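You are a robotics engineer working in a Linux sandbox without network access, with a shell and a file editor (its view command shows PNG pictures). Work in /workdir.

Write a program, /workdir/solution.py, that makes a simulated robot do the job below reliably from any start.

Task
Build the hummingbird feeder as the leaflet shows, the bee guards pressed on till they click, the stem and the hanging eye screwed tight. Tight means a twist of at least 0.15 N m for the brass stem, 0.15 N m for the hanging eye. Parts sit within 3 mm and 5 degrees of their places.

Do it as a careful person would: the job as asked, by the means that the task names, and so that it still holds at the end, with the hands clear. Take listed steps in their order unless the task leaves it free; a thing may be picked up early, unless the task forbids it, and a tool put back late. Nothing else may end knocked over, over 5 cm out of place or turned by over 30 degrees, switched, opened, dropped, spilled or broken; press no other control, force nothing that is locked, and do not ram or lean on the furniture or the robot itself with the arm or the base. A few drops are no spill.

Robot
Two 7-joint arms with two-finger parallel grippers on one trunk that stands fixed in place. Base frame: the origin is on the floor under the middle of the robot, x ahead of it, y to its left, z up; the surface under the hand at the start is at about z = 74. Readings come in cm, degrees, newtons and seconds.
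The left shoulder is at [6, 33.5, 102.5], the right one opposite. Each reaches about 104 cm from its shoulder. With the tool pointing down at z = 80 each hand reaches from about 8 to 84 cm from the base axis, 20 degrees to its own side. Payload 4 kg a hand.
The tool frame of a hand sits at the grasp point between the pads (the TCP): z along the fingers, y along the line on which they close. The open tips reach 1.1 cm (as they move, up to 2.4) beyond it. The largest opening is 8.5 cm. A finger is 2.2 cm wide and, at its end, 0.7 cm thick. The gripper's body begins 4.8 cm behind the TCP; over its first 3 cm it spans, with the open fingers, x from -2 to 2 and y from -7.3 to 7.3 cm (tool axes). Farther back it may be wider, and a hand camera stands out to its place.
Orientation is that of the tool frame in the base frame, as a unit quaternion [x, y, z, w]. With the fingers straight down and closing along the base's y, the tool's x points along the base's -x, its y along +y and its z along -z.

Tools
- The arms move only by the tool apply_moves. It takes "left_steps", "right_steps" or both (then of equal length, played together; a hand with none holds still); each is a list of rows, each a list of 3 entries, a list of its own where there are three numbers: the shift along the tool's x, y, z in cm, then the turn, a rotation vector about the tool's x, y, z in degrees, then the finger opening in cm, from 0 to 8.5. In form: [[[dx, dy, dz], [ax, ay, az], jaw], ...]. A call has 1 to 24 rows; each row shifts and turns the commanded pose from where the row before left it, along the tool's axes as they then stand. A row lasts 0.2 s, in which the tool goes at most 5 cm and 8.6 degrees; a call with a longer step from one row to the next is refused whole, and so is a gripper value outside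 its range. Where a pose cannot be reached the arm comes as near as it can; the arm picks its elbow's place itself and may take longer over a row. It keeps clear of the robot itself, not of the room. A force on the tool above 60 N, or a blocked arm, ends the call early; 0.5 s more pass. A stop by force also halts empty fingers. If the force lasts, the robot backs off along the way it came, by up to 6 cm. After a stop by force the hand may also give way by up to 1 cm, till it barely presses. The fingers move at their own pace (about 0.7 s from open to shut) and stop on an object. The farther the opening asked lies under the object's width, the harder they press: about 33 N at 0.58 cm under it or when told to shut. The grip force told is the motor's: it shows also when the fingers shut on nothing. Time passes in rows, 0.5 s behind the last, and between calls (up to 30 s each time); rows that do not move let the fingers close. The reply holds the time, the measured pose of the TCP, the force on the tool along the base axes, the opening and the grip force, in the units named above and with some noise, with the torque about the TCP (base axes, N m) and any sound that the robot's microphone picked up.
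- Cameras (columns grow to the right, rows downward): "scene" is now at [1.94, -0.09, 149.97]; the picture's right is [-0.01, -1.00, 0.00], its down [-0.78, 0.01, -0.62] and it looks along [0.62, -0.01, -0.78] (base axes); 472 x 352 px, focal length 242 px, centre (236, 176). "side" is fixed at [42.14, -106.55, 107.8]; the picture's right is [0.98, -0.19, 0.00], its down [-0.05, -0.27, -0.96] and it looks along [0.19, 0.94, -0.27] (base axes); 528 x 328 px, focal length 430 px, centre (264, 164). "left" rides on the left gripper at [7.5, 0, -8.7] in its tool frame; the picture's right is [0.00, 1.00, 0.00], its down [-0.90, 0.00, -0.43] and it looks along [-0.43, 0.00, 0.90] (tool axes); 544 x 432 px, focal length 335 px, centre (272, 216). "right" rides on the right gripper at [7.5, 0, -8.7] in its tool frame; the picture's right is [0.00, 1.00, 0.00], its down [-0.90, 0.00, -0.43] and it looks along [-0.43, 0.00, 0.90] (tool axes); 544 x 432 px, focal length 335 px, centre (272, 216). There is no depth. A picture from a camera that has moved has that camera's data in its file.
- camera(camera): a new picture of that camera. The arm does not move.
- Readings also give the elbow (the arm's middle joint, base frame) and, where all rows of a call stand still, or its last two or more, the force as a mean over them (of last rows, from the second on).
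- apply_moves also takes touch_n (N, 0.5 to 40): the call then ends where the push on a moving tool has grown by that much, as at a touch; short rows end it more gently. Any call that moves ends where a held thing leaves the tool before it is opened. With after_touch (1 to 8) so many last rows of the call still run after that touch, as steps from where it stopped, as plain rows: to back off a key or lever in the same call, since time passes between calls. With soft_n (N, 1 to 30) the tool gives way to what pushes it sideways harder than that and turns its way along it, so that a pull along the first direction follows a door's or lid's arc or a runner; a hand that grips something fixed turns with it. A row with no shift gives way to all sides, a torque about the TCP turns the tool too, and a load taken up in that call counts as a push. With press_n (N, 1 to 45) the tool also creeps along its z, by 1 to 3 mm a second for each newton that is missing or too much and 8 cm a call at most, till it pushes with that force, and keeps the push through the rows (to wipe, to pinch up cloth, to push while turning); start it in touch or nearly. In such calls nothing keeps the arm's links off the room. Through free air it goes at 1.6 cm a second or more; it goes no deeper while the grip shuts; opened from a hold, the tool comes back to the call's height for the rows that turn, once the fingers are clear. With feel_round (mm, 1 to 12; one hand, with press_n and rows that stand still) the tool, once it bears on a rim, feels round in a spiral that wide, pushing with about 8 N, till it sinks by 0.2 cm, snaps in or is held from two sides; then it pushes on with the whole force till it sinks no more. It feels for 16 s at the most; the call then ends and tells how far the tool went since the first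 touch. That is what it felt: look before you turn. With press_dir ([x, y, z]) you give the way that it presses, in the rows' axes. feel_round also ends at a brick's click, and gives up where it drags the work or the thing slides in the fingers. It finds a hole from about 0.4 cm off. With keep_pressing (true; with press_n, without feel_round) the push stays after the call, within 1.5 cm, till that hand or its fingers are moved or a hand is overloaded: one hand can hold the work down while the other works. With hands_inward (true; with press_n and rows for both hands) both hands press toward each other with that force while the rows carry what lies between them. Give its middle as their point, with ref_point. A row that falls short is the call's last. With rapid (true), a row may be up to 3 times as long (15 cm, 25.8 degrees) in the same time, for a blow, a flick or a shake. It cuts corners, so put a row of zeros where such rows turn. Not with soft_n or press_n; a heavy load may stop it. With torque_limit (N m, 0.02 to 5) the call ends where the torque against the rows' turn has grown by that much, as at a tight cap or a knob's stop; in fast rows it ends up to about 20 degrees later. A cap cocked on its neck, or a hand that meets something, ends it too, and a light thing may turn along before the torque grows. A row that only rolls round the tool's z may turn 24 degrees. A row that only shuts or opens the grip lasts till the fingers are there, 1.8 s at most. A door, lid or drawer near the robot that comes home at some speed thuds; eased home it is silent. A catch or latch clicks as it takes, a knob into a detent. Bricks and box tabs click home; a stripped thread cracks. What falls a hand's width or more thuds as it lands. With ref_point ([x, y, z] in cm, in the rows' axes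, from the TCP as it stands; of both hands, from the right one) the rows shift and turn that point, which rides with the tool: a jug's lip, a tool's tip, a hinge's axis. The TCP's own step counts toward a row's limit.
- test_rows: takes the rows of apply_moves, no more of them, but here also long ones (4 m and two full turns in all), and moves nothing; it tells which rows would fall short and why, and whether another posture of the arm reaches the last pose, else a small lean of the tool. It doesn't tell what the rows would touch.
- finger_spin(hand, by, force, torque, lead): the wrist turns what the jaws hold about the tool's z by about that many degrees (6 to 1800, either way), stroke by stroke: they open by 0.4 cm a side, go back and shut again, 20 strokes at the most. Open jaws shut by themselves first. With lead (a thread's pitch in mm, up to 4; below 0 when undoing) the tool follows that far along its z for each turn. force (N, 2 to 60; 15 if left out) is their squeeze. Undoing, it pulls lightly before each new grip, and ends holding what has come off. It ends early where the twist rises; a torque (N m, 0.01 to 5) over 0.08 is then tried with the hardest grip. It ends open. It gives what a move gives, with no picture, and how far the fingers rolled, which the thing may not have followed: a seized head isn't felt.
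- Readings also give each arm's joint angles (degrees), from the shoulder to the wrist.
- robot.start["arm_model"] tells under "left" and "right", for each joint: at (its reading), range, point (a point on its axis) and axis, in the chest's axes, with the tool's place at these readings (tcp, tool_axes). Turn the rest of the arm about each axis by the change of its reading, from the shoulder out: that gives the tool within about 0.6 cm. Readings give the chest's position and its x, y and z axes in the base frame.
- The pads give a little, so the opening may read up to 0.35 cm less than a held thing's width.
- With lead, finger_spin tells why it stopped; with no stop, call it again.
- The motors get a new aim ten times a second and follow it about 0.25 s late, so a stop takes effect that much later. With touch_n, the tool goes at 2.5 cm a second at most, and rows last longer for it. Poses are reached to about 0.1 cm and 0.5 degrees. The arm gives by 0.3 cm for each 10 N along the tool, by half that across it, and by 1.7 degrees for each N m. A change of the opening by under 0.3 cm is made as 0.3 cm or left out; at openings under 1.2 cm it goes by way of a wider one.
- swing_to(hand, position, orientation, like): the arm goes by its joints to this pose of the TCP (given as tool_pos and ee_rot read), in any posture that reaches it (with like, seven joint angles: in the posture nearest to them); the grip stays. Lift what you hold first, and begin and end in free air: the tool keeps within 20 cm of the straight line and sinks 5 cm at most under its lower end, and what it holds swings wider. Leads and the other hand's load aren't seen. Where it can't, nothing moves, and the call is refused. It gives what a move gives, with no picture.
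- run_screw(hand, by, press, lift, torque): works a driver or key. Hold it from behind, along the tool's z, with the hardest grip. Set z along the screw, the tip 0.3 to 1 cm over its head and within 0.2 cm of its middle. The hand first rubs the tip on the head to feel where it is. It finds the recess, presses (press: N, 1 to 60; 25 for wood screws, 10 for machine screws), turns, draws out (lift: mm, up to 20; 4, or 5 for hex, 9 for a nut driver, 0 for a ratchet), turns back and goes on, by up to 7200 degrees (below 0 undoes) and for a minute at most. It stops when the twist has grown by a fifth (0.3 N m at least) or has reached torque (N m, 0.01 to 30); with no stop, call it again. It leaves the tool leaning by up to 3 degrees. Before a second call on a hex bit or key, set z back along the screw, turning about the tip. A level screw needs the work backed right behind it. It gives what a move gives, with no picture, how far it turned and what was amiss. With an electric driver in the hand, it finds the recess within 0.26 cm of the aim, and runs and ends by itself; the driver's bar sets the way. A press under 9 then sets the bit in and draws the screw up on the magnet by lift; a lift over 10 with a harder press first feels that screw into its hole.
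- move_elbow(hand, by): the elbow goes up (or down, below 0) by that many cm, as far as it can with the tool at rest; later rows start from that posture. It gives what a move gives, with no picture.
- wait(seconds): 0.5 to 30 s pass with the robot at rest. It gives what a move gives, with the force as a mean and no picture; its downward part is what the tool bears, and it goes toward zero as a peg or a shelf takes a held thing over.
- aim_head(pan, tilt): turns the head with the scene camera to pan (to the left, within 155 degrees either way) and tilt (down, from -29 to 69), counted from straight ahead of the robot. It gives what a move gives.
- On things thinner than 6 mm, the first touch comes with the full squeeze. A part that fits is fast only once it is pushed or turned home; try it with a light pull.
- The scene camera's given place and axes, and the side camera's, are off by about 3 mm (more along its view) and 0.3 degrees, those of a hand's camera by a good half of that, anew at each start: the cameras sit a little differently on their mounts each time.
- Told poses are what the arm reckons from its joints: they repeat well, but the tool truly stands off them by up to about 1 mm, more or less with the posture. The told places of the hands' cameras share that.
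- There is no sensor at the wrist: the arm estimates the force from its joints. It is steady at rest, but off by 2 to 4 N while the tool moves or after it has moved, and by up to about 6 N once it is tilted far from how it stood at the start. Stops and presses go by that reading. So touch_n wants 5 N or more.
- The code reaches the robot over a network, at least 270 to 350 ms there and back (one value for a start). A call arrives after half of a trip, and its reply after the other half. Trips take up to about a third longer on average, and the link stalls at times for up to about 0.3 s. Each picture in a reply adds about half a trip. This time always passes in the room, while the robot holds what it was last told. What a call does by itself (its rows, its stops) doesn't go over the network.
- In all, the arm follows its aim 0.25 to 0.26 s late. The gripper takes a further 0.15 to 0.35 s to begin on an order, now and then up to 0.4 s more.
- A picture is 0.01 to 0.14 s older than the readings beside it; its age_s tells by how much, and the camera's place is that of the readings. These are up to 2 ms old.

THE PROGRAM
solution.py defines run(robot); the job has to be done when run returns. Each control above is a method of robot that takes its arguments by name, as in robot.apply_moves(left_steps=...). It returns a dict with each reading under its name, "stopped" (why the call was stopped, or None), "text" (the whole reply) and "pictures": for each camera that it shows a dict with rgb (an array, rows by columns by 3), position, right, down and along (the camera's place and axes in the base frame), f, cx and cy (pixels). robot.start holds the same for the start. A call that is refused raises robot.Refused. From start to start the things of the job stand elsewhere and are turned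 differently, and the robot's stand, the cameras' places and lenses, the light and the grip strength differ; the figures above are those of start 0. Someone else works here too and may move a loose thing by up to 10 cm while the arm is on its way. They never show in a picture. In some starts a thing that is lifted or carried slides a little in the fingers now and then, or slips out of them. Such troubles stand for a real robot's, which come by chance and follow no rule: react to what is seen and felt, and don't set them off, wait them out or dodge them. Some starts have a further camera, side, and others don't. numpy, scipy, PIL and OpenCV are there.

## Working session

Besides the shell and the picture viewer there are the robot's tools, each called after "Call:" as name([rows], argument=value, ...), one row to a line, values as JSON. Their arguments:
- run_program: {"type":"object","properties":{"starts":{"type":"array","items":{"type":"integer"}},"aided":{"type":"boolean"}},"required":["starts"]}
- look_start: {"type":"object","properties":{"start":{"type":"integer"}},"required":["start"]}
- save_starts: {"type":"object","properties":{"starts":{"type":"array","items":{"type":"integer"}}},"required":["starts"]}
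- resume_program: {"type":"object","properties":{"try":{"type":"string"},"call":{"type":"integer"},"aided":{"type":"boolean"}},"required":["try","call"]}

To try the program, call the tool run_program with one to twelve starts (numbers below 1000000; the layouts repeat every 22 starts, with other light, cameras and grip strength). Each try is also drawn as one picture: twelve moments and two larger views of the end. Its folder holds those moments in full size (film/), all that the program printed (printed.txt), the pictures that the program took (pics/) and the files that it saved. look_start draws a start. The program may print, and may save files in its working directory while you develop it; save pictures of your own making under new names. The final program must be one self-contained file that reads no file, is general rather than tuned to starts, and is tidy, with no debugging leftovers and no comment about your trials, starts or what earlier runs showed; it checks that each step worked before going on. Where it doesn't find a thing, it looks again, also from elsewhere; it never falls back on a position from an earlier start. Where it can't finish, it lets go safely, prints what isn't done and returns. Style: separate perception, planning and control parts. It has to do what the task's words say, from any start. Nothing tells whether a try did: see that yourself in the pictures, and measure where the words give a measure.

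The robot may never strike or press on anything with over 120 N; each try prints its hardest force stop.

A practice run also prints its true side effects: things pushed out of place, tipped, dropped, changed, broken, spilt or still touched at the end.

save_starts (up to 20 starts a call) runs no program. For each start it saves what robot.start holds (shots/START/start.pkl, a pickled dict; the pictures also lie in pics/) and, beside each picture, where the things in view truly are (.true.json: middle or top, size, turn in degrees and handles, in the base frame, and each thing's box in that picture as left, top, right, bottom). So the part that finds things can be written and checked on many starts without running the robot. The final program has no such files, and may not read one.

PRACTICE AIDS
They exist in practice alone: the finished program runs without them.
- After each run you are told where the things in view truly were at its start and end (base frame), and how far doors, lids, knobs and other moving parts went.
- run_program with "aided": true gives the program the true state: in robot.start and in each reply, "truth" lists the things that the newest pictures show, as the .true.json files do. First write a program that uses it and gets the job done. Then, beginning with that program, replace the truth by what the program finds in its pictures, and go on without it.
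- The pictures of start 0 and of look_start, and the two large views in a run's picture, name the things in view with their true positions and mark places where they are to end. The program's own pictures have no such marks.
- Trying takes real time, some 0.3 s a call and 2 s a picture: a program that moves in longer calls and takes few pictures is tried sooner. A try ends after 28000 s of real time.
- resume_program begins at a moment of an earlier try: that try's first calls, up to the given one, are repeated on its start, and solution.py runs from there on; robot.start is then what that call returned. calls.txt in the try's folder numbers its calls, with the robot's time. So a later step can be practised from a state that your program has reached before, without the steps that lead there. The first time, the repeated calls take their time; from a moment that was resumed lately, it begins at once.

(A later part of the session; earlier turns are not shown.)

View /workdir/start0/pics/000_scene.png

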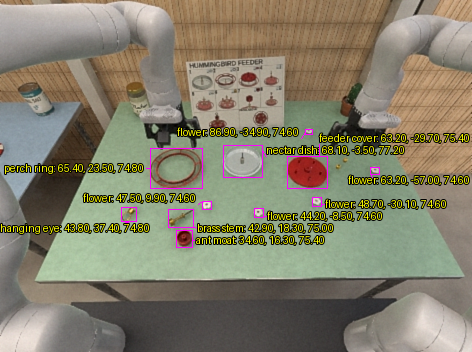

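```bash
cd /workdir; for r in 013 014 015; do echo == $r; cut -c1-230 runs/${r}_start0/printed.txt | head -48; done
```

```text
== 013
1 354.6 grip l [57.3  -5.06 88.1 ] err [ 0.    0.   -0.01] [0. 0. 0.] F [-0.5, -0.4, -0.5] [-0.06, -0.05, 0.04] w 3.6 0.0 q [34 54 -8 51  7 76 21] 
2 356.1 goto l [57.24 -5.09 98.05] err [-0.06 -0.03  0.05] [0.1 0.1 0.1] F [0.5, 0.0, 0.0] [-0.14, 0.0, -0.03] w 3.6 0.1 q [34 52 -8 38  7 92 22] 
3 358.0 goto r [ 49.61 -11.2   95.01] err [-0.02 -0.03  0.01] [-0.1  0.  -0.2] F [-2.1, 0.0, -0.2] [0.06, -0.25, -0.22] w 0.0 25.8 q [-37  39 -75 134 132  27  78] 
   best (np.float64(25.0), np.float64(29.986477562745392), np.float64(30.0), array([-19.74,  47.65, -41.69,  95.  ,  -7.41,  36.65, -98.17]))
4 367.9 swing r [ 56.83 -11.12  86.36] err [0.06 0.03 0.01] [-0.  -0.  -0.2] F [0.1, -0.2, -1.1] [0.26, 0.23, 0.08] w 0.0 26.6 q [-19  48 -40  94 -10  37 -95] 
5 369.1 goto r [ 56.72 -11.16  81.29] err [-0.05 -0.01 -0.06] [-0.2 -0.2 -0.3] F [-0.5, -1.1, 0.9] [0.05, 0.04, 0.02] w 0.0 26.3 q [-18  54 -38  96  -9  31 -92] 
6 371.8 goto r [ 56.8  -11.17  80.4 ] err [ 0.03 -0.02  0.55] [-0.1 -0.1 -0.3] F [-1.4, -0.2, 1.0] [0.09, -0.05, -0.12] w 0.0 26.5 q [-18  54 -38  96  -9  30 -92] stopped in row 8 (right hand): the force on the tool changed by as 
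7 373.8 rows r [ 56.84 -11.14  80.37] err [ 0.07  0.01 -0.03] [ 0.2 -0.4 -0.5] F [-4.4, -2.3, 19.7] [0.06, 0.04, -0.11] w 0.0 22.8 q [-18  55 -38  96  -9  30 -91] 
(39.0, 36.0)
   best (np.float64(25.0), np.float64(27.668920240508925), np.float64(30.0), array([  3.3 ,  42.88, -44.95,  94.67,  38.79,  32.49,  -7.94]))
8 377.8 swing l [55.29 -1.99 88.38] err [-0.    0.    0.07] [ 0.1 -0.   0. ] F [0.2, 0.7, -0.8] [-0.03, -0.26, -0.17] w 3.6 0.1 q [  4  43 -43  94  37  32  -6] 
9 380.2 goto l [56.95 -4.46 81.92] err [-0.04 -0.04 -0.04] [ 0.1 -0.   0. ] F [-0.6, 1.3, 0.8] [0.0, -0.26, -0.12] w 3.6 0.1 q [ 11  50 -36  91  40  26  -9] 
10 shot 0 nut
11 shot 1 nut
12 382.6 grip l [56.99 -4.37 81.87] err [-0.    0.05 -0.09] [ 0.2 -0.   0.1] F [-1.8, 2.3, -0.2] [-0.06, -0.43, -0.03] w 2.57 32.9 q [ 11  50 -36  91  40  26  -9] 
(39.0, 37.0)
13 384.4 arc l [57.04 -4.36 81.89] err [-0.    0.02 -0.07] [ 0.3  0.  -0.1] F [-0.6, 2.8, -0.6] [0.15, -0.35, 0.05] w 2.57 33.1 q [  8  52 -40  90  41  28  -2] 
(39.0, 32.0)
14 386.2 arc l [57.11 -4.31 81.87] err [ 0.01  0.04 -0.09] [ 0.2 -0.2  0.1] F [-0.2, 3.9, 0.0] [0.08, -0.31, -0.1] w 2.51 32.4 q [  5  54 -44  88  41  31   5] 
(39.0, 28.0)
15 388.0 arc l [57.15 -4.27 81.87] err [-0.01  0.06 -0.09] [ 0.4  0.  -0.2] F [0.6, 1.4, -0.3] [-0.1, -0.29, 0.0] w 2.51 32.8 q [  3  56 -47  87  41  33  11] 
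(39.0, 24.0)
16 389.9 arc l [57.25 -4.24 81.9 ] err [ 0.03  0.07 -0.06] [ 0.1 -0.1 -0.3] F [0.9, 2.0, -0.6] [0.06, -0.22, 0.03] w 2.51 32.2 q [  1  59 -51  84  42  37  17] 
(38.0, 22.0)
17 391.8 arc l [57.39 -4.26 81.89] err [ 0.11  0.04 -0.07] [ 0.3  0.2 -0.4] F [1.7, 1.7, -1.3] [-0.27, -0.2, 0.17] w 2.51 33.3 q [ -1  61 -54  83  41  40  23] 
(38.0, 19.0)
18 393.6 arc l [57.5  -4.25 81.9 ] err [ 0.16  0.04 -0.06] [ 0.5  0.2 -0.5] F [3.1, 1.7, -1.1] [-0.09, -0.23, 0.29] w 2.51 33.0 q [ -1  63 -56  80  41  43  30] 
(37.0, 17.0)
19 395.4 arc l [57.61 -4.22 81.9 ] err [ 0.21  0.07 -0.06] [ 0.3  0.1 -0.3] F [2.5, 2.9, -1.7] [-0.2, -0.37, 0.1] w 2.57 32.8 q [ -2  65 -59  77  41  47  36] 
(37.0, 16.0)
20 397.2 arc l [57.65 -4.26 81.93] err [ 0.19  0.03 -0.03] [ 0.4  0.  -0.5] F [2.5, 1.1, -2.0] [0.04, -0.17, 0.13] w 2.61 32.8 q [ -2  67 -61  74  40  51  42] 
(36.0, 17.0)
21 399.1 arc l [57.7  -4.25 81.94] err [ 0.18  0.05 -0.02] [ 0.2  0.  -0.4] F [3.3, 1.9, -1.4] [-0.15, -0.15, 0.17] w 2.61 32.7 q [ -2  68 -62  71  40  55  49] 
(37.0, 16.0)
22 400.9 arc l [57.76 -4.27 81.94] err [ 0.18  0.04 -0.02] [ 0.3 -0.   0.1] F [2.9, 1.0, -1.2] [-0.32, -0.41, -0.03] w 2.57 33.0 q [ -1  70 -64  68  40  59  55] 
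(37.0, 16.0)
23 402.8 arc l [57.79 -4.31 81.93] err [ 0.15  0.02 -0.03] [ 0.5  0.1 -0.2] F [2.7, 0.5, -0.6] [-0.25, -0.25, 0.14] w 2.51 32.9 q [  0  71 -65  65  40  62  60] 
(37.0, 16.0)
24 404.6 arc l [57.86 -4.33 81.93] err [ 0.16  0.02 -0.03] [ 0.4 -0.1 -0.2] F [2.8, 0.2, -1.7] [-0.19, -0.18, 0.4] w 2.51 32.6 q [  1  73 -67  61  41  67  65] 
(37.0, 16.0)
25 406.4 arc l [57.94 -4.35 81.95] err [ 0.18  0.03 -0.01] [ 0.5  0.2 -0.6] F [2.5, -0.1, -1.2] [-0.23, -0.21, 0.38] w 2.57 32.8 q [  2  74 -68  58  41  71  71] 
(36.0, 16.0)
26 408.3 arc l [57.97 -4.43 81.96] err [ 0.16 -0.01 -0.  ] [ 0.3  0.2 -0.5] F [2.4, 0.9, -1.7] [-0.33, -0.16, 0.25] w 2.61 32.6 q [  4  76 -68  53  41  75  77] 
(36.0, 16.0)
27 410.1 arc l [57.98 -4.5  81.95] err [ 0.12 -0.05 -0.01] [ 0.1  0.  -0.2] F [2.8, -0.3, -1.3] [-0.33, -0.19, 0.14] w 2.61 32.9 q [  6  76 -69  49  41  80  83] 
(36.0, 16.0)
28 411.9 arc l [57.99 -4.54 81.96] err [ 0.09 -0.04 -0.  ] [ 0.1  0.  -0. ] F [3.0, 1.0, 0.0] [-0.36, -0.27, 0.03] w 2.57 32.5 q [  8  77 -69  44  41  84  89] 
(37.0, 16.0)
== 014
1 421.5 goto l [ 45.03  35.03 100.08] err [0.03 0.03 0.08] [ 0.2 -0.   0.2] F [0.7, -1.6, -0.4] [0.08, 0.19, -0.16] w 3.6 0.0 q [-50  54 -83  81  30  97 105] 
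2 422.8 goto r [ 56.85 -11.22  97.98] err [-0.01 -0.06 -0.02] [0. 0. 0.] F [-1.4, -0.6, -0.3] [0.12, -0.07, -0.22] w 4.39 0.1 q [ -19   37  -39   86  -13   52 -100] 
[54.19 -8.69  0.  ] 228.00000000000003
   best (np.float64(24.25), np.float64(25.436179732507384), np.float64(25.0), array([ -25.91,   33.9 ,  -45.01,  104.31,   29.16,   54.04, -130.93]))
3 425.8 swing r [ 48.7  -30.1   87.98] err [ 0.    0.   -0.02] [-0.2 -0.1  0. ] F [-1.8, -0.3, -0.4] [0.09, -0.19, 0.04] w 4.39 0.0 q [ -24   34  -40  103   27   53 -128] 
4 shot 0 pre
5 428.3 goto r [ 48.69 -30.09  76.65] err [-0.01  0.01 -0.05] [-0.3 -0.1  0. ] F [0.0, -1.1, -0.4] [0.32, -0.18, 0.14] w 4.39 0.0 q [ -17   45  -31  109   37   37 -136] 
6 shot 1 at
7 430.6 grip r [ 48.74 -30.11  76.73] err [ 0.04 -0.01  0.03] [-0.2 -0.1  0. ] F [-0.6, -1.1, 0.0] [0.18, -0.12, 0.15] w 3.0 32.3 q [ -17   45  -31  109   36   37 -136] 
8 shot 2 held
{'name': 'flower', 'centre': [48.7, -30.1, 74.6], 'size': [3.0, 2.9, 1.2], 'yaw': -152.0, 'tilt': 0, 'foot_top_z': [74.0, 75.2]}
9 432.6 goto r [ 48.69 -30.07  88.07] err [-0.01  0.03  0.07] [-0.1 -0.1 -0.1] F [-0.7, -1.0, -0.8] [0.07, 0.04, 0.07] w 3.0 33.0 q [ -24   34  -40  103   27   53 -128] 
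10 434.6 goto r [54.26 -8.63 87.96] err [ 0.07  0.06 -0.04] [0.1 0.1 0.1] F [-1.5, -1.5, 0.8] [0.32, -0.4, 0.02] w 3.0 32.9 q [   7   45  -36   80   28   64 -147] 
11 shot 3 over
12 436.1 goto r [54.17 -8.62 85.58] err [-0.02  0.07  0.08] [ 0.2 -0.1 -0.1] F [0.2, -1.1, -0.2] [0.18, 0.04, 0.0] w 3.0 33.0 q [   8   47  -35   82   29   61 -147] 
13 shot 4 over
14 437.6 goto r [54.23 -8.65 83.04] err [0.04 0.04 0.04] [ 0.2 -0.1 -0.1] F [-1.7, 0.0, 0.0] [-0.14, -0.13, 0.23] w 3.0 32.7 q [   8   48  -34   83   30   57 -148] 
15 438.6 goto r [54.09 -8.7  83.06] err [ 0.02 -0.02  0.06] [ 0.2 -0.  -0.1] F [-0.6, -1.3, 0.2] [0.06, -0.06, 0.12] w 3.0 32.8 q [   8   48  -34   83   30   57 -148] 
OFF (0, 0) [0.02 0.08]
16 442.4 goto r [54.13 -8.7  81.48] err [ 0.06 -0.02 -0.02] [ 0.2 -0.  -0.1] F [-0.7, -1.5, 1.2] [0.25, -0.23, 0.1] w 3.0 33.2 q [   8   50  -34   84   32   56 -150] 
    -> [54.1, -8.7, 79.4] 0 [0.02 0.08]
    truth [('feeder cover', [57.6, -4.9, 78.3], 174.0, 0)]
17 443.9 goto r [54.1  -8.68 83.11] err [0.03 0.   0.11] [ 0.2 -0.1  0.1] F [-1.4, -0.3, -2.1] [0.11, -0.21, 0.04] w 3.0 32.9 q [   8   49  -35   83   30   58 -149] 
18 444.9 goto r [54.09 -8.7  83.07] err [ 0.03 -0.05  0.07] [ 0.2 -0.1 -0.1] F [-1.4, -0.4, -2.0] [0.12, -0.21, 0.05] w 3.0 32.7 q [   8   49  -35   83   30   58 -149] 
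OFF (0, 0.1) [0.02 0.08]
19 447.6 goto r [54.11 -8.68 82.27] err [ 0.05 -0.03  0.77] [ 0.2 -0.  -0.1] F [0.0, -0.5, 1.7] [0.08, 0.06, 0.02] w 3.0 32.8 q [   8   49  -34   84   31   57 -149] stopped in row 9 (right hand): the force on the tool changed by a
    -> [54.1, -8.7, 80.2] 0 [0.02 0.08]
    truth [('feeder cover', [57.6, -4.9, 78.3], 174.0, 0)]
20 448.9 goto r [54.14 -8.65 83.08] err [0.08 0.   0.08] [ 0.2 -0.1 -0.1] F [-0.8, -1.8, -1.4] [0.41, -0.04, 0.07] w 3.0 33.4 q [   8   49  -34   83   30   57 -149] 
21 450.0 goto r [53.9  -8.63 83.05] err [ 0.05 -0.02  0.05] [ 0.2 -0.  -0.1] F [-0.2, -0.9, -2.4] [0.19, 0.0, -0.04] w 3.0 32.8 q [   8   48  -34   84   30   57 -149] 
OFF (0, 0.2) [0.05 0.28]
22 452.5 goto r [53.95 -8.6  82.44] err [0.1  0.01 0.94] [ 0.2 -0.  -0.1] F [-0.7, -1.8, -0.1] [0.32, -0.07, -0.03] w 3.0 32.4 q [   8   49  -34   84   30   56 -149] stopped in row 8 (right hand): the force on the tool changed by 
    -> [54.0, -8.6, 80.3] 0 [-0.16  0.21]
    truth [('feeder cover', [57.6, -5.0, 78.3], 174.0, 0)]
23 453.7 goto r [53.92 -8.57 83.04] err [0.07 0.04 0.04] [ 0.2 -0.1 -0.1] F [-0.7, -0.3, -0.3] [0.13, -0.14, 0.12] w 3.0 31.9 q [   8   48  -34   84   30   57 -149] 
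24 454.7 goto r [53.89 -8.7  83.01] err [0.05 0.06 0.01] [ 0.1 -0.1 -0.1] F [-0.9, -0.1, 0.7] [0.06, -0.23, 0.0] w 3.0 32.8 q [   8   48  -34   84   30   57 -148] 
OFF (0, 0.3) [-0.04  0.3 ]
25 457.9 goto r [53.94 -8.73 82.24] err [0.1  0.03 0.74] [ 0.2 -0.  -0.1] F [-0.3, -0.8, -1.6] [0.3, 0.12, 0.08] w 3.0 32.8 q [   8   49  -33   84   30   56 -149] stopped in row 12 (right hand): the force on the tool changed by as
    -> [54.0, -8.7, 80.1] 0 [-0.04 -0.07]
    truth [('feeder cover', [57.4, -5.0, 78.3], 173.0, 0)]
26 459.2 goto r [53.85 -8.71 83.1 ] err [0.01 0.05 0.1 ] [ 0.2 -0.1 -0.1] F [-1.1, -0.9, -2.0] [0.3, -0.22, 0.17] w 3.0 32.8 q [   8   48  -34   84   30   57 -148] 
27 460.2 goto r [53.85 -8.85 83.05] err [-0.    0.04  0.05] [ 0.1 -0.1 -0.1] F [-0.5, -0.7, -0.8] [0.2, -0.03, 0.07] w 3.0 32.8 q [   8   48  -34   84   30   57 -148] 
OFF (0.1, 0) [0.09 0.11]
28 464.1 goto r [53.87 -8.89 81.6 ] err [ 0.02 -0.    0.1 ] [ 0.2 -0.  -0.1] F [-0.7, -1.1, 0.0] [0.16, -0.07, 0.19] w 3.0 32.5 q [   8   49  -33   85   30   55 -148] 
    -> [53.9, -8.9, 79.5] 0 [-0.03  0.03]
    truth [('feeder cover', [57.4, -5.2, 78.3], 173.0, 0)]
29 465.5 goto r [53.94 -8.89 83.14] err [ 0.09 -0.    0.14] [ 0.2 -0.1 -0.1] F [-0.9, -0.4, -1.3] [-0.03, -0.14, -0.02] w 3.0 32.4 q [   8   48  -33   84   29   57 -148] 
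30 466.6 goto r [53.8  -9.12 83.11] err [ 0.06 -0.01  0.11] [ 0.2 -0.1 -0.1] F [0.2, -0.3, -0.2] [-0.02, 0.01, 0.24] w 3.0 33.3 q [   8   48  -33   84   29   56 -148] 
== 015
1 491.5 goto r [53.77 -8.96 95.98] err [-0.03  0.09 -0.02] [-0.1  0.1 -0.1] F [-0.9, -1.4, -0.6] [0.21, -0.22, 0.15] w 3.0 0.1 q [   8   39  -35   74   22   74 -142] 
2 494.1 goto r [ 45.92 -42.65  96.19] err [-0.08  0.05  0.19] [ 0.1 -0.1 -0.1] F [-0.2, -0.6, -0.4] [0.2, -0.03, 0.12] w 3.0 0.1 q [ -41   23  -37   99   15   63 -100] 
3 495.6 goto r [ 46.   -42.68  86.14] err [0.   0.02 0.14] [-0.1  0.1  0. ] F [0.0, -0.4, 0.9] [0.05, -0.06, 0.09] w 3.0 0.1 q [ -36   32  -32  108   23   47 -107] 
4 shot 0 pre
5 497.9 goto r [ 45.99 -42.69  77.04] err [-0.01  0.01  0.14] [0.  0.2 0. ] F [-0.1, -0.6, 0.6] [0.07, 0.18, 0.07] w 3.0 0.0 q [ -31   41  -25  112   30   33 -113] 
6 shot 1 at
7 500.0 grip r [ 46.   -42.69  77.1 ] err [0.   0.01 0.2 ] [ 0.1  0.1 -0. ] F [-0.2, -0.6, 0.7] [0.07, 0.19, 0.07] w 1.58 33.0 q [ -31   41  -25  112   30   33 -113] 
8 shot 2 held
{'name': 'bee guard', 'centre': [46.0, -42.7, 74.8], 'size': [1.6, 1.6, 1.6], 'yaw': 141.0, 'tilt': 0, 'foot_top_z': [74.0, 75.6]}
9 502.1 goto r [ 45.96 -42.6   92.23] err [-0.04  0.1   0.23] [0.1 0.2 0. ] F [0.1, -1.0, -0.2] [0.16, -0.17, 0.05] w 1.58 33.1 q [ -39   26  -36  103   18   56 -103] 
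10 504.8 goto r [53.81 -8.88 91.93] err [-0.01  0.05 -0.07] [0.1 0.4 0.2] F [-1.2, -0.7, -1.9] [0.11, -0.04, 0.09] w 1.58 32.6 q [   9   41  -33   78   23   68 -143] 
11 506.0 goto r [53.77 -8.92 85.45] err [-0.05  0.01 -0.05] [ 0.1  0.1 -0. ] F [-2.2, 0.1, 1.4] [0.16, -0.49, 0.16] w 1.58 33.2 q [  10   45  -30   83   24   59 -144] 
12 shot 3 over
13 507.5 goto r [53.77 -8.91 83.18] err [-0.05  0.02 -0.02] [0.1 0.2 0. ] F [-0.9, 0.7, 0.2] [-0.07, -0.12, 0.18] w 1.58 33.2 q [  10   47  -30   84   26   56 -146] 
14 508.6 goto r [53.77 -9.04 83.17] err [-0.05  0.04 -0.03] [0.  0.2 0. ] F [-0.5, 0.6, 0.6] [-0.04, -0.09, 0.13] w 1.58 33.0 q [   9   47  -30   84   26   56 -146] 
15 512.1 goto r [53.84 -9.06 82.29] err [0.02 0.02 0.59] [0.  0.2 0. ] F [-0.8, 0.3, 2.4] [0.11, -0.13, 0.19] w 1.58 32.7 q [  10   48  -30   84   26   55 -146] stopped in row 14 (right hand): the force on the tool changed by as m
    -> [53.8, -9.1, 80.0] 0 [-0.31  0.22] [] None
16 514.5 goto r [53.86 -9.05 82.29] err [0.04 0.03 1.5 ] [0.  0.2 0. ] F [-1.5, 0.1, 1.6] [0.13, -0.19, -0.02] w 1.58 33.1 q [  10   48  -29   84   26   55 -146] stopped in row 8 (right hand): the force on the tool changed by as m
    -> [53.9, -9.1, 80.0] 0 [-0.32  0.13] [] None
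17 516.9 goto r [53.86 -9.02 82.29] err [0.04 0.06 1.5 ] [0.  0.2 0. ] F [-1.6, -0.5, 1.7] [0.19, -0.35, 0.04] w 1.58 32.8 q [  10   48  -29   84   26   55 -146] stopped in row 8 (right hand): the force on the tool changed by as m
    -> [53.9, -9.1, 80.0] 0 [-0.32  0.13] [] None
18 519.3 goto r [53.85 -9.01 82.29] err [0.03 0.07 1.5 ] [0.  0.2 0. ] F [-1.7, -0.4, 0.4] [-0.1, -0.15, 0.09] w 1.58 32.9 q [  10   48  -29   84   26   55 -145] stopped in row 8 (right hand): the force on the tool changed by as m
    -> [53.8, -9.0, 80.0] 0 [-0.4   0.24] [] None
19 521.9 goto r [53.88 -9.03 82.29] err [0.06 0.05 1.5 ] [ 0.3  0.1 -0. ] F [-1.4, -0.1, -0.4] [-0.07, -0.19, 0.04] w 1.58 32.6 q [  10   47  -29   85   26   54 -145] stopped in row 8 (right hand): the force on the tool changed by
    -> [53.9, -9.1, 80.0] 0 [-0.32  0.13] [] None
20 shot 4 on
21 523.7 grip r [53.77 -9.02 82.27] err [-0.05  0.06 -0.02] [ 0.3  0.1 -0. ] F [-2.4, -0.6, -1.3] [0.02, -0.33, 0.05] w 3.04 0.0 q [  10   47  -29   85   26   54 -146] 
22 525.3 goto r [53.82 -9.02 90.01] err [-0.    0.06  0.01] [ 0.3  0.1 -0. ] F [-1.7, -1.9, -1.3] [0.33, -0.23, 0.05] w 3.04 0.0 q [   9   42  -32   80   23   65 -143] 
23 shot 5 done
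{'name': 'bee guard', 'centre': [53.8, -9.1, 80.0], 'size': [1.6, 1.6, 1.6], 'yaw': 140.0, 'tilt': 0, 'foot_top_z': [79.2, 80.8]}
24 527.2 goto r [53.76 -8.99 98.  ] err [-0.06  0.09  0.  ] [ 0.4  0.  -0. ] F [-0.8, -1.3, 0.0] [0.18, -0.07, 0.03] w 3.04 0.1 q [  10   37  -32   72   19   76 -140] 
25 529.5 goto r [ 44.91 -34.91  98.03] err [-0.09  0.09  0.03] [ 0.3 -0.  -0.1] F [-0.7, -1.2, -0.2] [0.24, 0.0, 0.04] w 3.04 0.1 q [ -30   18  -35  101   12   64 -108] 
26 531.1 grip l [ 45.09  35.02 100.05] err [ 0.    0.   -0.01] [-0.1 -0.1  0. ] F [0.0, 0.9, -0.9] [-0.43, 0.14, 0.05] w 6.6 0.1 q [-50  54 -83  81  30  97 105] 
   best (np.float64(17.18738767132686), np.float64(17.18738767132686), np.float64(30.0), array([-18.67,  28.19, -67.71, 119.7 ,  32.86,  53.68,  22.68]))
27 536.2 swing l [34.56 16.3  90.01] err [-0.04  0.    0.01] [-0.  -0.2 -0.2] F [1.2, -0.8, 0.3] [0.13, 0.12, -0.07] w 6.6 0.0 q [-16  29 -64 118  33  53  24] 
28 shot 6 pre
29 538.9 goto l [34.59 16.29 77.41] err [-0.01 -0.01 -0.09] [-0.1 -0.1 -0.2] F [-0.6, -0.5, 0.9] [-0.08, 0.02, -0.06] w 6.6 0.1 q [  0  41 -43 127  55  33   5] 
30 541.0 grip l [34.6  16.29 77.44] err [ 0.   -0.01 -0.06] [-0.   0.  -0.2] F [-0.1, -0.3, 0.4] [-0.11, 0.1, -0.06] w 4.79 32.6 q [  0  41 -43 127  55  33   5] 
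31 shot 7 held
{'name': 'ant moat', 'centre': [34.6, 16.3, 75.4], 'size': [4.9, 4.9, 2.8], 'yaw': 140.0, 'tilt': 0, 'foot_top_z': [74.0, 76.8]}
32 543.3 goto l [34.56 16.32 96.97] err [-0.04  0.02 -0.03] [-0.   0.  -0.2] F [-0.3, 0.2, -1.4] [-0.08, 0.13, -0.09] w 4.79 33.2 q [-25  23 -73 111  24  64  32] 
33 546.6 goto l [57.19 -5.31 97.01] err [-0.01  0.09  0.01] [ 0.2 -0.  -0.2] F [-0.3, -0.6, -0.8] [0.0, -0.1, -0.08] w 4.79 32.7 q [ 23  57 -50  40  41  94  37] 
34 shot 8 over
35 549.1 goto l [57.28 -5.37 92.68] err [ 0.08  0.03 -0.12] [-0.  -0.2 -0.2] F [-1.2, 0.5, 0.5] [-0.27, -0.21, -0.08] w 4.79 33.1 q [ 22  59 -50  46  41  88  35] 
36 shot 9 over
37 550.5 goto l [57.13 -5.67 92.74] err [ 0.03 -0.02 -0.06] [-0.  -0.2 -0.2] F [-0.1, 0.2, -0.6] [-0.18, 0.02, -0.03] w 4.79 32.3 q [ 22  59 -50  46  41  88  35] 
{'name': 'ant moat', 'centre': [57.1, -5.6, 90.7], 'size': [4.9, 4.9, 2.8], 'yaw': 140.0, 'tilt': 0, 'foot_top_z': [89.3, 92.1]}
38 552.7 goto l [57.18 -5.59 92.07] err [0.08 0.06 3.77] [-0.  -0.2 -0.2] F [0.3, 0.2, 0.8] [-0.07, 0.05, -0.04] w 4.79 32.8 q [ 22  59 -49  47  41  87  35] stopped in row 7 (left hand): the force on the tool changed by as much as
```

```bash
cd /workdir; ls runs/018_start0 runs/019_start11; cat runs/019_start11/printed.txt | cut -c1-260 | head -50; cat tmp/data.py; cat tmp/lay.py | head -30
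```

```text
runs/018_start0:
calls.txt
film
film.png
pics
printed.txt
shots.pkl
solution.py

runs/019_start11:
calls.txt
film
film.png
pics
printed.txt
shots.pkl
solution.py
feeder cover grip 42.8 BAD
    [-0.03 -0.13  1.95] 0 2.4 12.7 [71.3, -36.9, 75.5]
    [-0.02 -0.06  2.01] 0 2.4 13.9 [71.2, -36.9, 79.5]
    [ 0.02 -0.03  1.99] 0 2.4 15.8 [71.1, -36.9, 90.0]
    [-0.05 -0.05  2.01] 0 2.4 19.8 [52.1, -4.9, 90.0]
    [-0.03 -0.07  2.46] 0 2.4 23.7 [71.2, -36.9, 89.6]
    [-0.01 -0.1   2.47] 0 2.4 25.8 [71.3, -36.9, 77.0]
    [-0.   -0.03  2.44] 0 2.4 27.6 [71.2, -36.9, 77.0]
       goto 30.3 stopped in row 5 (right hand): the force on the tool changed by as much as was asked; the commanded pose now lies on the row's line, as far along as the tool got
flower grip 43.2 ok
flower grip 42.8 ok
flower grip 42.6 ok
       goto 121.9 stopped in row 5 (right hand): the force on the tool changed by as much as was asked; the commanded pose now lies on the row's line, as far along as the tool got
       goto 140.8 heard: thud | stopped in row 5 (right hand): the held thing left the tool; the commanded pose is now the measured one
bee guard grip 33.2 BAD
    [-0.05 -0.13  2.13] 1 1.59 136.2 [56.5, -50.8, 74.8]
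    [-0.02 -0.08  2.08] 1 1.59 137.4 [56.5, -50.8, 78.9]
    [ 0.03 -0.05  2.12] 1 1.59 139.3 [56.4, -50.9, 89.9]
    [-4.93  4.47 17.22] 0 0.0 140.8 [51.0, -35.6, 74.8]
    [-4.88  4.48 17.2 ] 0 0.0 142.7 [51.0, -35.6, 74.8]
bee guard grip 42.6 ok
bee guard grip 43.0 ok
bee guard grip 43.0 ok
import pickle,json,glob,numpy as np
def start_shots():
    for s in range(24):
        st=pickle.load(open(f'/workdir/shots/{s}/start.pkl','rb'))
        for h in('left','right'):
            T=json.load(open(glob.glob(f'/workdir/shots/{s}/pics/*_{h}.true.json')[0]))['things']
            yield dict(tag=f's{s}{h[0]}',cam=h,pic=st['pictures'][h],state=st,truth=T)
def run_shots(r): return pickle.load(open(f'/workdir/runs/{r:03d}_start0/shots.pkl','rb'))
NAMES={'nectar dish':'dish','perch ring':'ring','feeder cover':'cover','flower':'flower','bee guard':'guard','ant moat':'moat','brass stem':'stem','hanging eye':'eye'}
import json,glob,numpy as np,pickle
def things(s):
    T={}
    for f in glob.glob(f'shots/{s}/pics/*.true.json'):
        for t in json.load(open(f))['things']: T[(t['name'],tuple(t['centre']))]=t
    return list(T.values())
if __name__=='__main__':
  for s in range(24):
    T=things(s); out=[]
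    def dist(t,h=None):
        c=np.array(t['centre'][:2]); return min(np.linalg.norm(c-[6,33.3]),np.linalg.norm(c-[6,-33.3]))
    for n in ['dish','ring','cover','moat','stem','eye']:
        for t in T:
            if n in t['name']:
                c=np.array(t['centre'][:2]); az=np.degrees(np.arctan2(c[1]-33.3,c[0]-6))
                e=''
                if n=='stem': e='/%d'%((t['yaw']-az+180)%360-180)
                if n=='eye': e='/%d'%((t['yaw']-90-az+180)%360-180)
                out.append(f"{n} {dist(t):.0f}{e}")
    fl=sorted(round(dist(t)) for t in T if 'flower' in t['name']); g=sorted(round(dist(t)) for t in T if 'guard' in t['name'])
    print(s,' '.join(out),fl,g, [t['centre'][:2] for t in T if 'dish' in t['name']])
```

```bash
cd /workdir; for r in 011 012 017 018; do echo == $r; sed -n '/^def main/,$p' runs/${r}_start0/solution.py; done; cut -c1-200 runs/018_start0/printed.txt | tail -32
```

```text
== 011
def main(d):
    h='left'; C=A(57.3,-5.1,0)
    d.grip(h,3.6); d.up(h,98)
    g='right'; a=np.radians(-76); u=A(np.cos(a),np.sin(a),0); R=down(104,35)
    P=C+u*5.3+[0,0,77.75]-R.apply([1.1,0,2.4])
    d.up(g,95,jaw=0)
    swing(d,g,P+[0,0,6],R,[(P,R)]); d.shot(g,'pre'); 
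    d.goto(g,P+[0,0,1]); d.by(g,[0,0,-1.5],step=0.2,touch_n=5)
    d.rows(g,[Z+[0]]*6,press_n=20,press_dir=R.inv().apply([0,0,-1]).tolist(),keep_pressing=True); print(rel(d))
    R=down(-46,25); N=C+[0,0,80.05]; P=N-R.apply([0.1,0,1.9])
    swing(d,h,P-R.apply([0,0,7]),R,[(P,R)])
    d.goto(h,P,step=1); d.shot(g,'nut'); d.shot(h,'nut'); d.grip(h,0); print(rel(d))
    for k in range(12):
        arc(d,h,C,6,3,3); print(rel(d),d.state['right_wrist_force'])
    d.shot(g,'tight'); d.grip(h,3.6); print(rel(d)); d.by(h,d.cmd[h][1].apply([0,0,-7])); d.up(h,100); d.sync(g); d.up(g,92); print(rel(d)); d.shot('scene','done')
== 012
def main(d):
    h='left'; C=A(57.3,-5.1,0)
    d.grip(h,3.2)
    d.rows(h,[[[0,0,0],[0,0,-20],3.2]]*9)
    d.goto(h,C+[0,0,86.7],step=1); d.grip(h,0)
    for F in(3,6,9,12,15):
        M=[];L=[]
        for k in range(14):
            r=d.call('apply_moves',left_steps=[[[0,0,0],[0,0,2],0]]*2+[Z+[0]]*3,press_n=F); M.append(r['left_moment'][2]); L.append((*rel(d),r['left_width']))
        print(F,np.mean(M).round(3),M,r['left_tool_pos'],r['left_wrist_force']); print('   ',' '.join('%d/%d/%.2f'%l for l in L))
    d.sync(h); d.grip(h,3.2); print(rel(d))
== 017
def main(d):
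    h='left'; P=A(50,28,0)
    d.goto(h,[50,28,92],down(-80,20)); d.goto(h,R=down(-90,0))
    R2=down(-90,-58); foot=RZ(180).apply(A(0,-1.52,-1.34))
    S=A(50,28,74)
    d.goto(h,S-foot+[0,0,12],R2); d.shot(h,'up'); d.shot('scene','up'); print(near(d,'eye',P))
    d.goto(h,S-foot+[0,0,1]); d.by(h,[0,0,-1.5],step=0.15,touch_n=5); print(near(d,'eye',P)); d.shot(h,'down'); d.grip(h,4.6); print(near(d,'eye',P))
    d.by(h,R2.apply([0,0,-6])); d.up(h,90); t=near(d,'eye',P); print(t); S=np.array(t['centre']); S[2]=0
    d.goto(h,S+[0,0,88],down(-90)); d.goto(h,R=down(180)); d.shot(h,'standing'); d.up(h,76.75,step=1.5); d.shot(h,'at'); d.grip(h,0); d.shot(h,'held'); print(near(d,'eye',P))
    C=A(*near(d,'dish',P)['centre'][:2],0)
    d.up(h,96); d.goto(h,C+[0,0,96]); d.shot(h,'over'); d.up(h,92.3); e=C-near(d,'eye',C)['centre']; e[2]=0; d.by(h,e+[0.1,0,0]); print(rel(d))
    d.by(h,[0,0,-1.6],step=0.1,touch_n=7); print(rel(d)); d.shot(h,'on')
    for k in range(12):
        d.rows(h,[[[0,0,0],[0,0,20],0]]*9,press_n=6); print(rel(d))
        d.grip(h,4.8); d.rows(h,[[[0,0,0],[0,0,-20],4.8]]*9); d.shot(h,'back'); d.grip(h,0); print(rel(d))
== 018
def main(d):
    h='left'
    d.by(h,[0,0,-0.9],step=0.15); print(rel(d)); d.by(h,[0,0,0.4]); d.grip(h,4.5); print(rel(d)); C=A(*near(d,'dish',A(0,0))['centre'][:2],0); d.goto(h,C+[0,0,92.4]); d.shot(h,'flat')
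    y0=rel(d)[0]
    for k in range(14):
        r=d.call('apply_moves',left_steps=[Z+[0],[[0,0,.4],[0,0,0],0]]+[[[0,0,0],[0,0,22.5],0]]*8+[Z+[0]]*2); d.rep(h,r,'turn')
        r=d.call('apply_moves',left_steps=[[[0,0,-.4],[0,0,0],0],Z+[4.5]]+[[[0,0,0],[0,0,-22.5],4.5]]*8); d.rep(h,r,'back'); print(rel(d))
        if abs(rel(d)[0]-y0)>20: break
        y0=rel(d)[0]
    d.shot(h,'seated')
    C=A(*near(d,'dish',A(0,0))['centre'][:2],0)
    angs=[(port(d,k)[1]+36+180)%360-180 for k in range(5)]; a=min(angs,key=lambda a:abs(a+90))
    g='right'; u=A(np.cos(np.radians(a)),np.sin(np.radians(a)),0); R=down(a+180,35)
    P=C+u*5.6+[0,0,77.75]-R.apply([1.1,0,2.4])
    d.grip(g,0)
    swing(d,g,P+u*6+[0,0,8],R,[(P,R)])
    d.goto(g,P+[0,0,3]); d.by(g,[0,0,-3.5],step=0.2,touch_n=5)
    d.rows(g,[Z+[0]]*6,press_n=20,press_dir=R.inv().apply([0,0,-1]).tolist(),keep_pressing=True); print(rel(d))
    d.grip(h,0)
    for k in range(14):
        r=d.call('apply_moves',left_steps=[[[0,0,0],[0,0,2.5],0]]*2+[Z+[0]]*3); d.rep(h,r,'tight'); print(rel(d))
    d.shot(h,'tight'); d.grip(h,4.5); print(rel(d))
30 757.1 grip l [57.52 -5.33 92.4 ] err [-0.08 -0.03  0.  ] [-0.1  0.2 -0.1] F [-1.0, -1.9, 1.1] [-0.16, -0.21, -0.03] w 0.43 29.6 q [ 56  60  61  49 -49  91 -15] 
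31 758.9 tight l [57.53 -5.31 92.4 ] err [-0.07 -0.01  0.  ] [-0.3  0.2  4.8] F [0.9, -0.1, 2.0] [-0.29, -0.1, -0.01] w 0.49 30.2 q [ 56  59  60  49 -48  90 -10] 
(-118.0, 'stem', 15.0, 'eye', 99.0, [57.7, -5.3, 90.4], 0)
32 760.8 tight l [57.55 -5.29 92.4 ] err [-0.05  0.01  0.  ] [-0.4  0.2  9.4] F [1.8, -0.7, 1.5] [-0.17, -0.07, 0.17] w 0.49 30.0 q [ 56  59  59  50 -48  90  -5] 
(-118.0, 'stem', 15.0, 'eye', 95.0, [57.7, -5.3, 90.4], 0)
33 762.6 tight l [57.57 -5.29 92.41] err [-0.03  0.01  0.01] [-0.1  0.2 14.5] F [2.0, -0.4, 1.7] [-0.19, -0.02, 0.24] w 0.49 29.9 q [ 56  59  58  49 -47  90  -1] 
(-119.0, 'stem', 16.0, 'eye', 90.0, [57.7, -5.3, 90.4], 0)
34 764.4 tight l [57.59 -5.29 92.42] err [-0.01  0.01  0.02] [-0.2  0.2 19.5] F [1.4, -1.4, 1.6] [-0.1, -0.13, 0.3] w 0.49 30.0 q [ 55  58  57  49 -46  89   4] 
(-119.0, 'stem', 16.0, 'eye', 85.0, [57.7, -5.3, 90.4], 0)
35 766.2 tight l [57.62 -5.3  92.42] err [0.02 0.   0.02] [-0.3  0.2 24.4] F [1.9, 0.2, 1.4] [-0.28, -0.16, 0.33] w 0.49 29.7 q [ 55  58  56  49 -45  89   8] 
(-119.0, 'stem', 15.0, 'eye', 81.0, [57.7, -5.3, 90.4], 0)
36 768.1 tight l [57.62 -5.3  92.43] err [0.02 0.   0.03] [-0.1  0.4 29.2] F [3.1, -0.1, 1.7] [-0.26, -0.19, 0.33] w 0.49 30.0 q [ 55  58  55  49 -44  88  13] 
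(-120.0, 'stem', 15.0, 'eye', 78.0, [57.7, -5.3, 90.4], 0)
37 770.1 tight l [57.63 -5.32 92.44] err [ 0.03 -0.02  0.04] [-0.3  0.4 34.4] F [4.7, -0.6, 1.9] [-0.4, 0.03, 0.38] w 0.53 30.0 q [ 55  58  56  49 -45  89  18] 
(-120.0, 'stem', 13.0, 'eye', 75.0, [57.8, -5.4, 90.4], 0)
38 771.9 tight l [57.66 -5.36 92.44] err [ 0.06 -0.06  0.04] [-0.2  0.4 39.1] F [3.7, -1.5, 0.8] [-0.31, -0.18, 0.45] w 0.53 30.1 q [ 55  58  55  49 -44  88  23] 
(-121.0, 'stem', 12.0, 'eye', 72.0, [57.8, -5.4, 90.4], 0)
39 773.6 tight l [57.68 -5.37 92.45] err [ 0.08 -0.07  0.05] [-0.5  0.4 43.8] F [4.7, -1.9, 1.6] [-0.34, -0.14, 0.45] w 0.53 30.6 q [ 54  58  54  49 -44  88  27] 
(-121.0, 'stem', 11.0, 'eye', 69.0, [57.8, -5.4, 90.4], 0)
40 775.5 tight l [57.66 -5.41 92.47] err [ 0.06 -0.11  0.07] [-0.5  0.5 48.8] F [4.7, -2.7, 1.8] [-0.35, -0.2, 0.53] w 0.56 30.8 q [ 54  57  53  49 -43  88  32] 
(-122.0, 'stem', 10.0, 'eye', 66.0, [57.8, -5.5, 90.5], 1)
41 777.3 tight l [57.66 -5.38 92.46] err [ 0.06 -0.08  0.06] [-0.5  0.5 53.8] F [5.5, -3.7, 1.3] [-0.32, 0.0, 0.64] w 0.59 30.9 q [ 54  57  52  49 -42  88  37] 
(-122.0, 'stem', 9.0, 'eye', 64.0, [57.8, -5.5, 90.5], 1)
42 779.1 tight l [57.65 -5.41 92.48] err [ 0.05 -0.11  0.08] [-0.7  0.4 58.7] F [5.7, -3.6, 2.2] [-0.32, -0.03, 0.62] w 0.69 31.9 q [ 53  57  51  49 -41  88  41] 
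(-123.0, 'stem', 8.0, 'eye', 63.0, [57.8, -5.5, 90.5], 1)
43 781.0 tight l [57.65 -5.41 92.48] err [ 0.05 -0.11  0.08] [-0.8  0.3 63.9] F [6.4, -3.0, 2.3] [-0.4, 0.19, 0.66] w 0.76 32.9 q [ 53  57  50  48 -40  87  46] 
(-124.0, 'stem', 7.0, 'eye', 61.0, [57.8, -5.6, 90.5], 1)
44 782.8 tight l [57.7  -5.41 92.47] err [ 0.1  -0.11  0.07] [-0.6  0.  68.7] F [4.7, -1.9, 2.4] [-0.49, 0.05, 0.69] w 0.79 33.0 q [ 53  57  50  48 -41  88  51] 
(-125.0, 'stem', 7.0, 'eye', 59.0, [57.9, -5.6, 90.5], 1)
45 shot 2 tight
46 785.3 grip l [57.69 -5.41 92.47] err [ 0.09 -0.11  0.07] [-0.7  0.1 68.5] F [0.0, -0.3, -0.2] [-0.05, -0.08, -0.03] w 4.49 0.0 q [ 53  57  50  48 -41  88  51] 
(-125.0, 'stem', 6.0, 'eye', 59.0, [58.1, -5.5, 90.4], 0)
```

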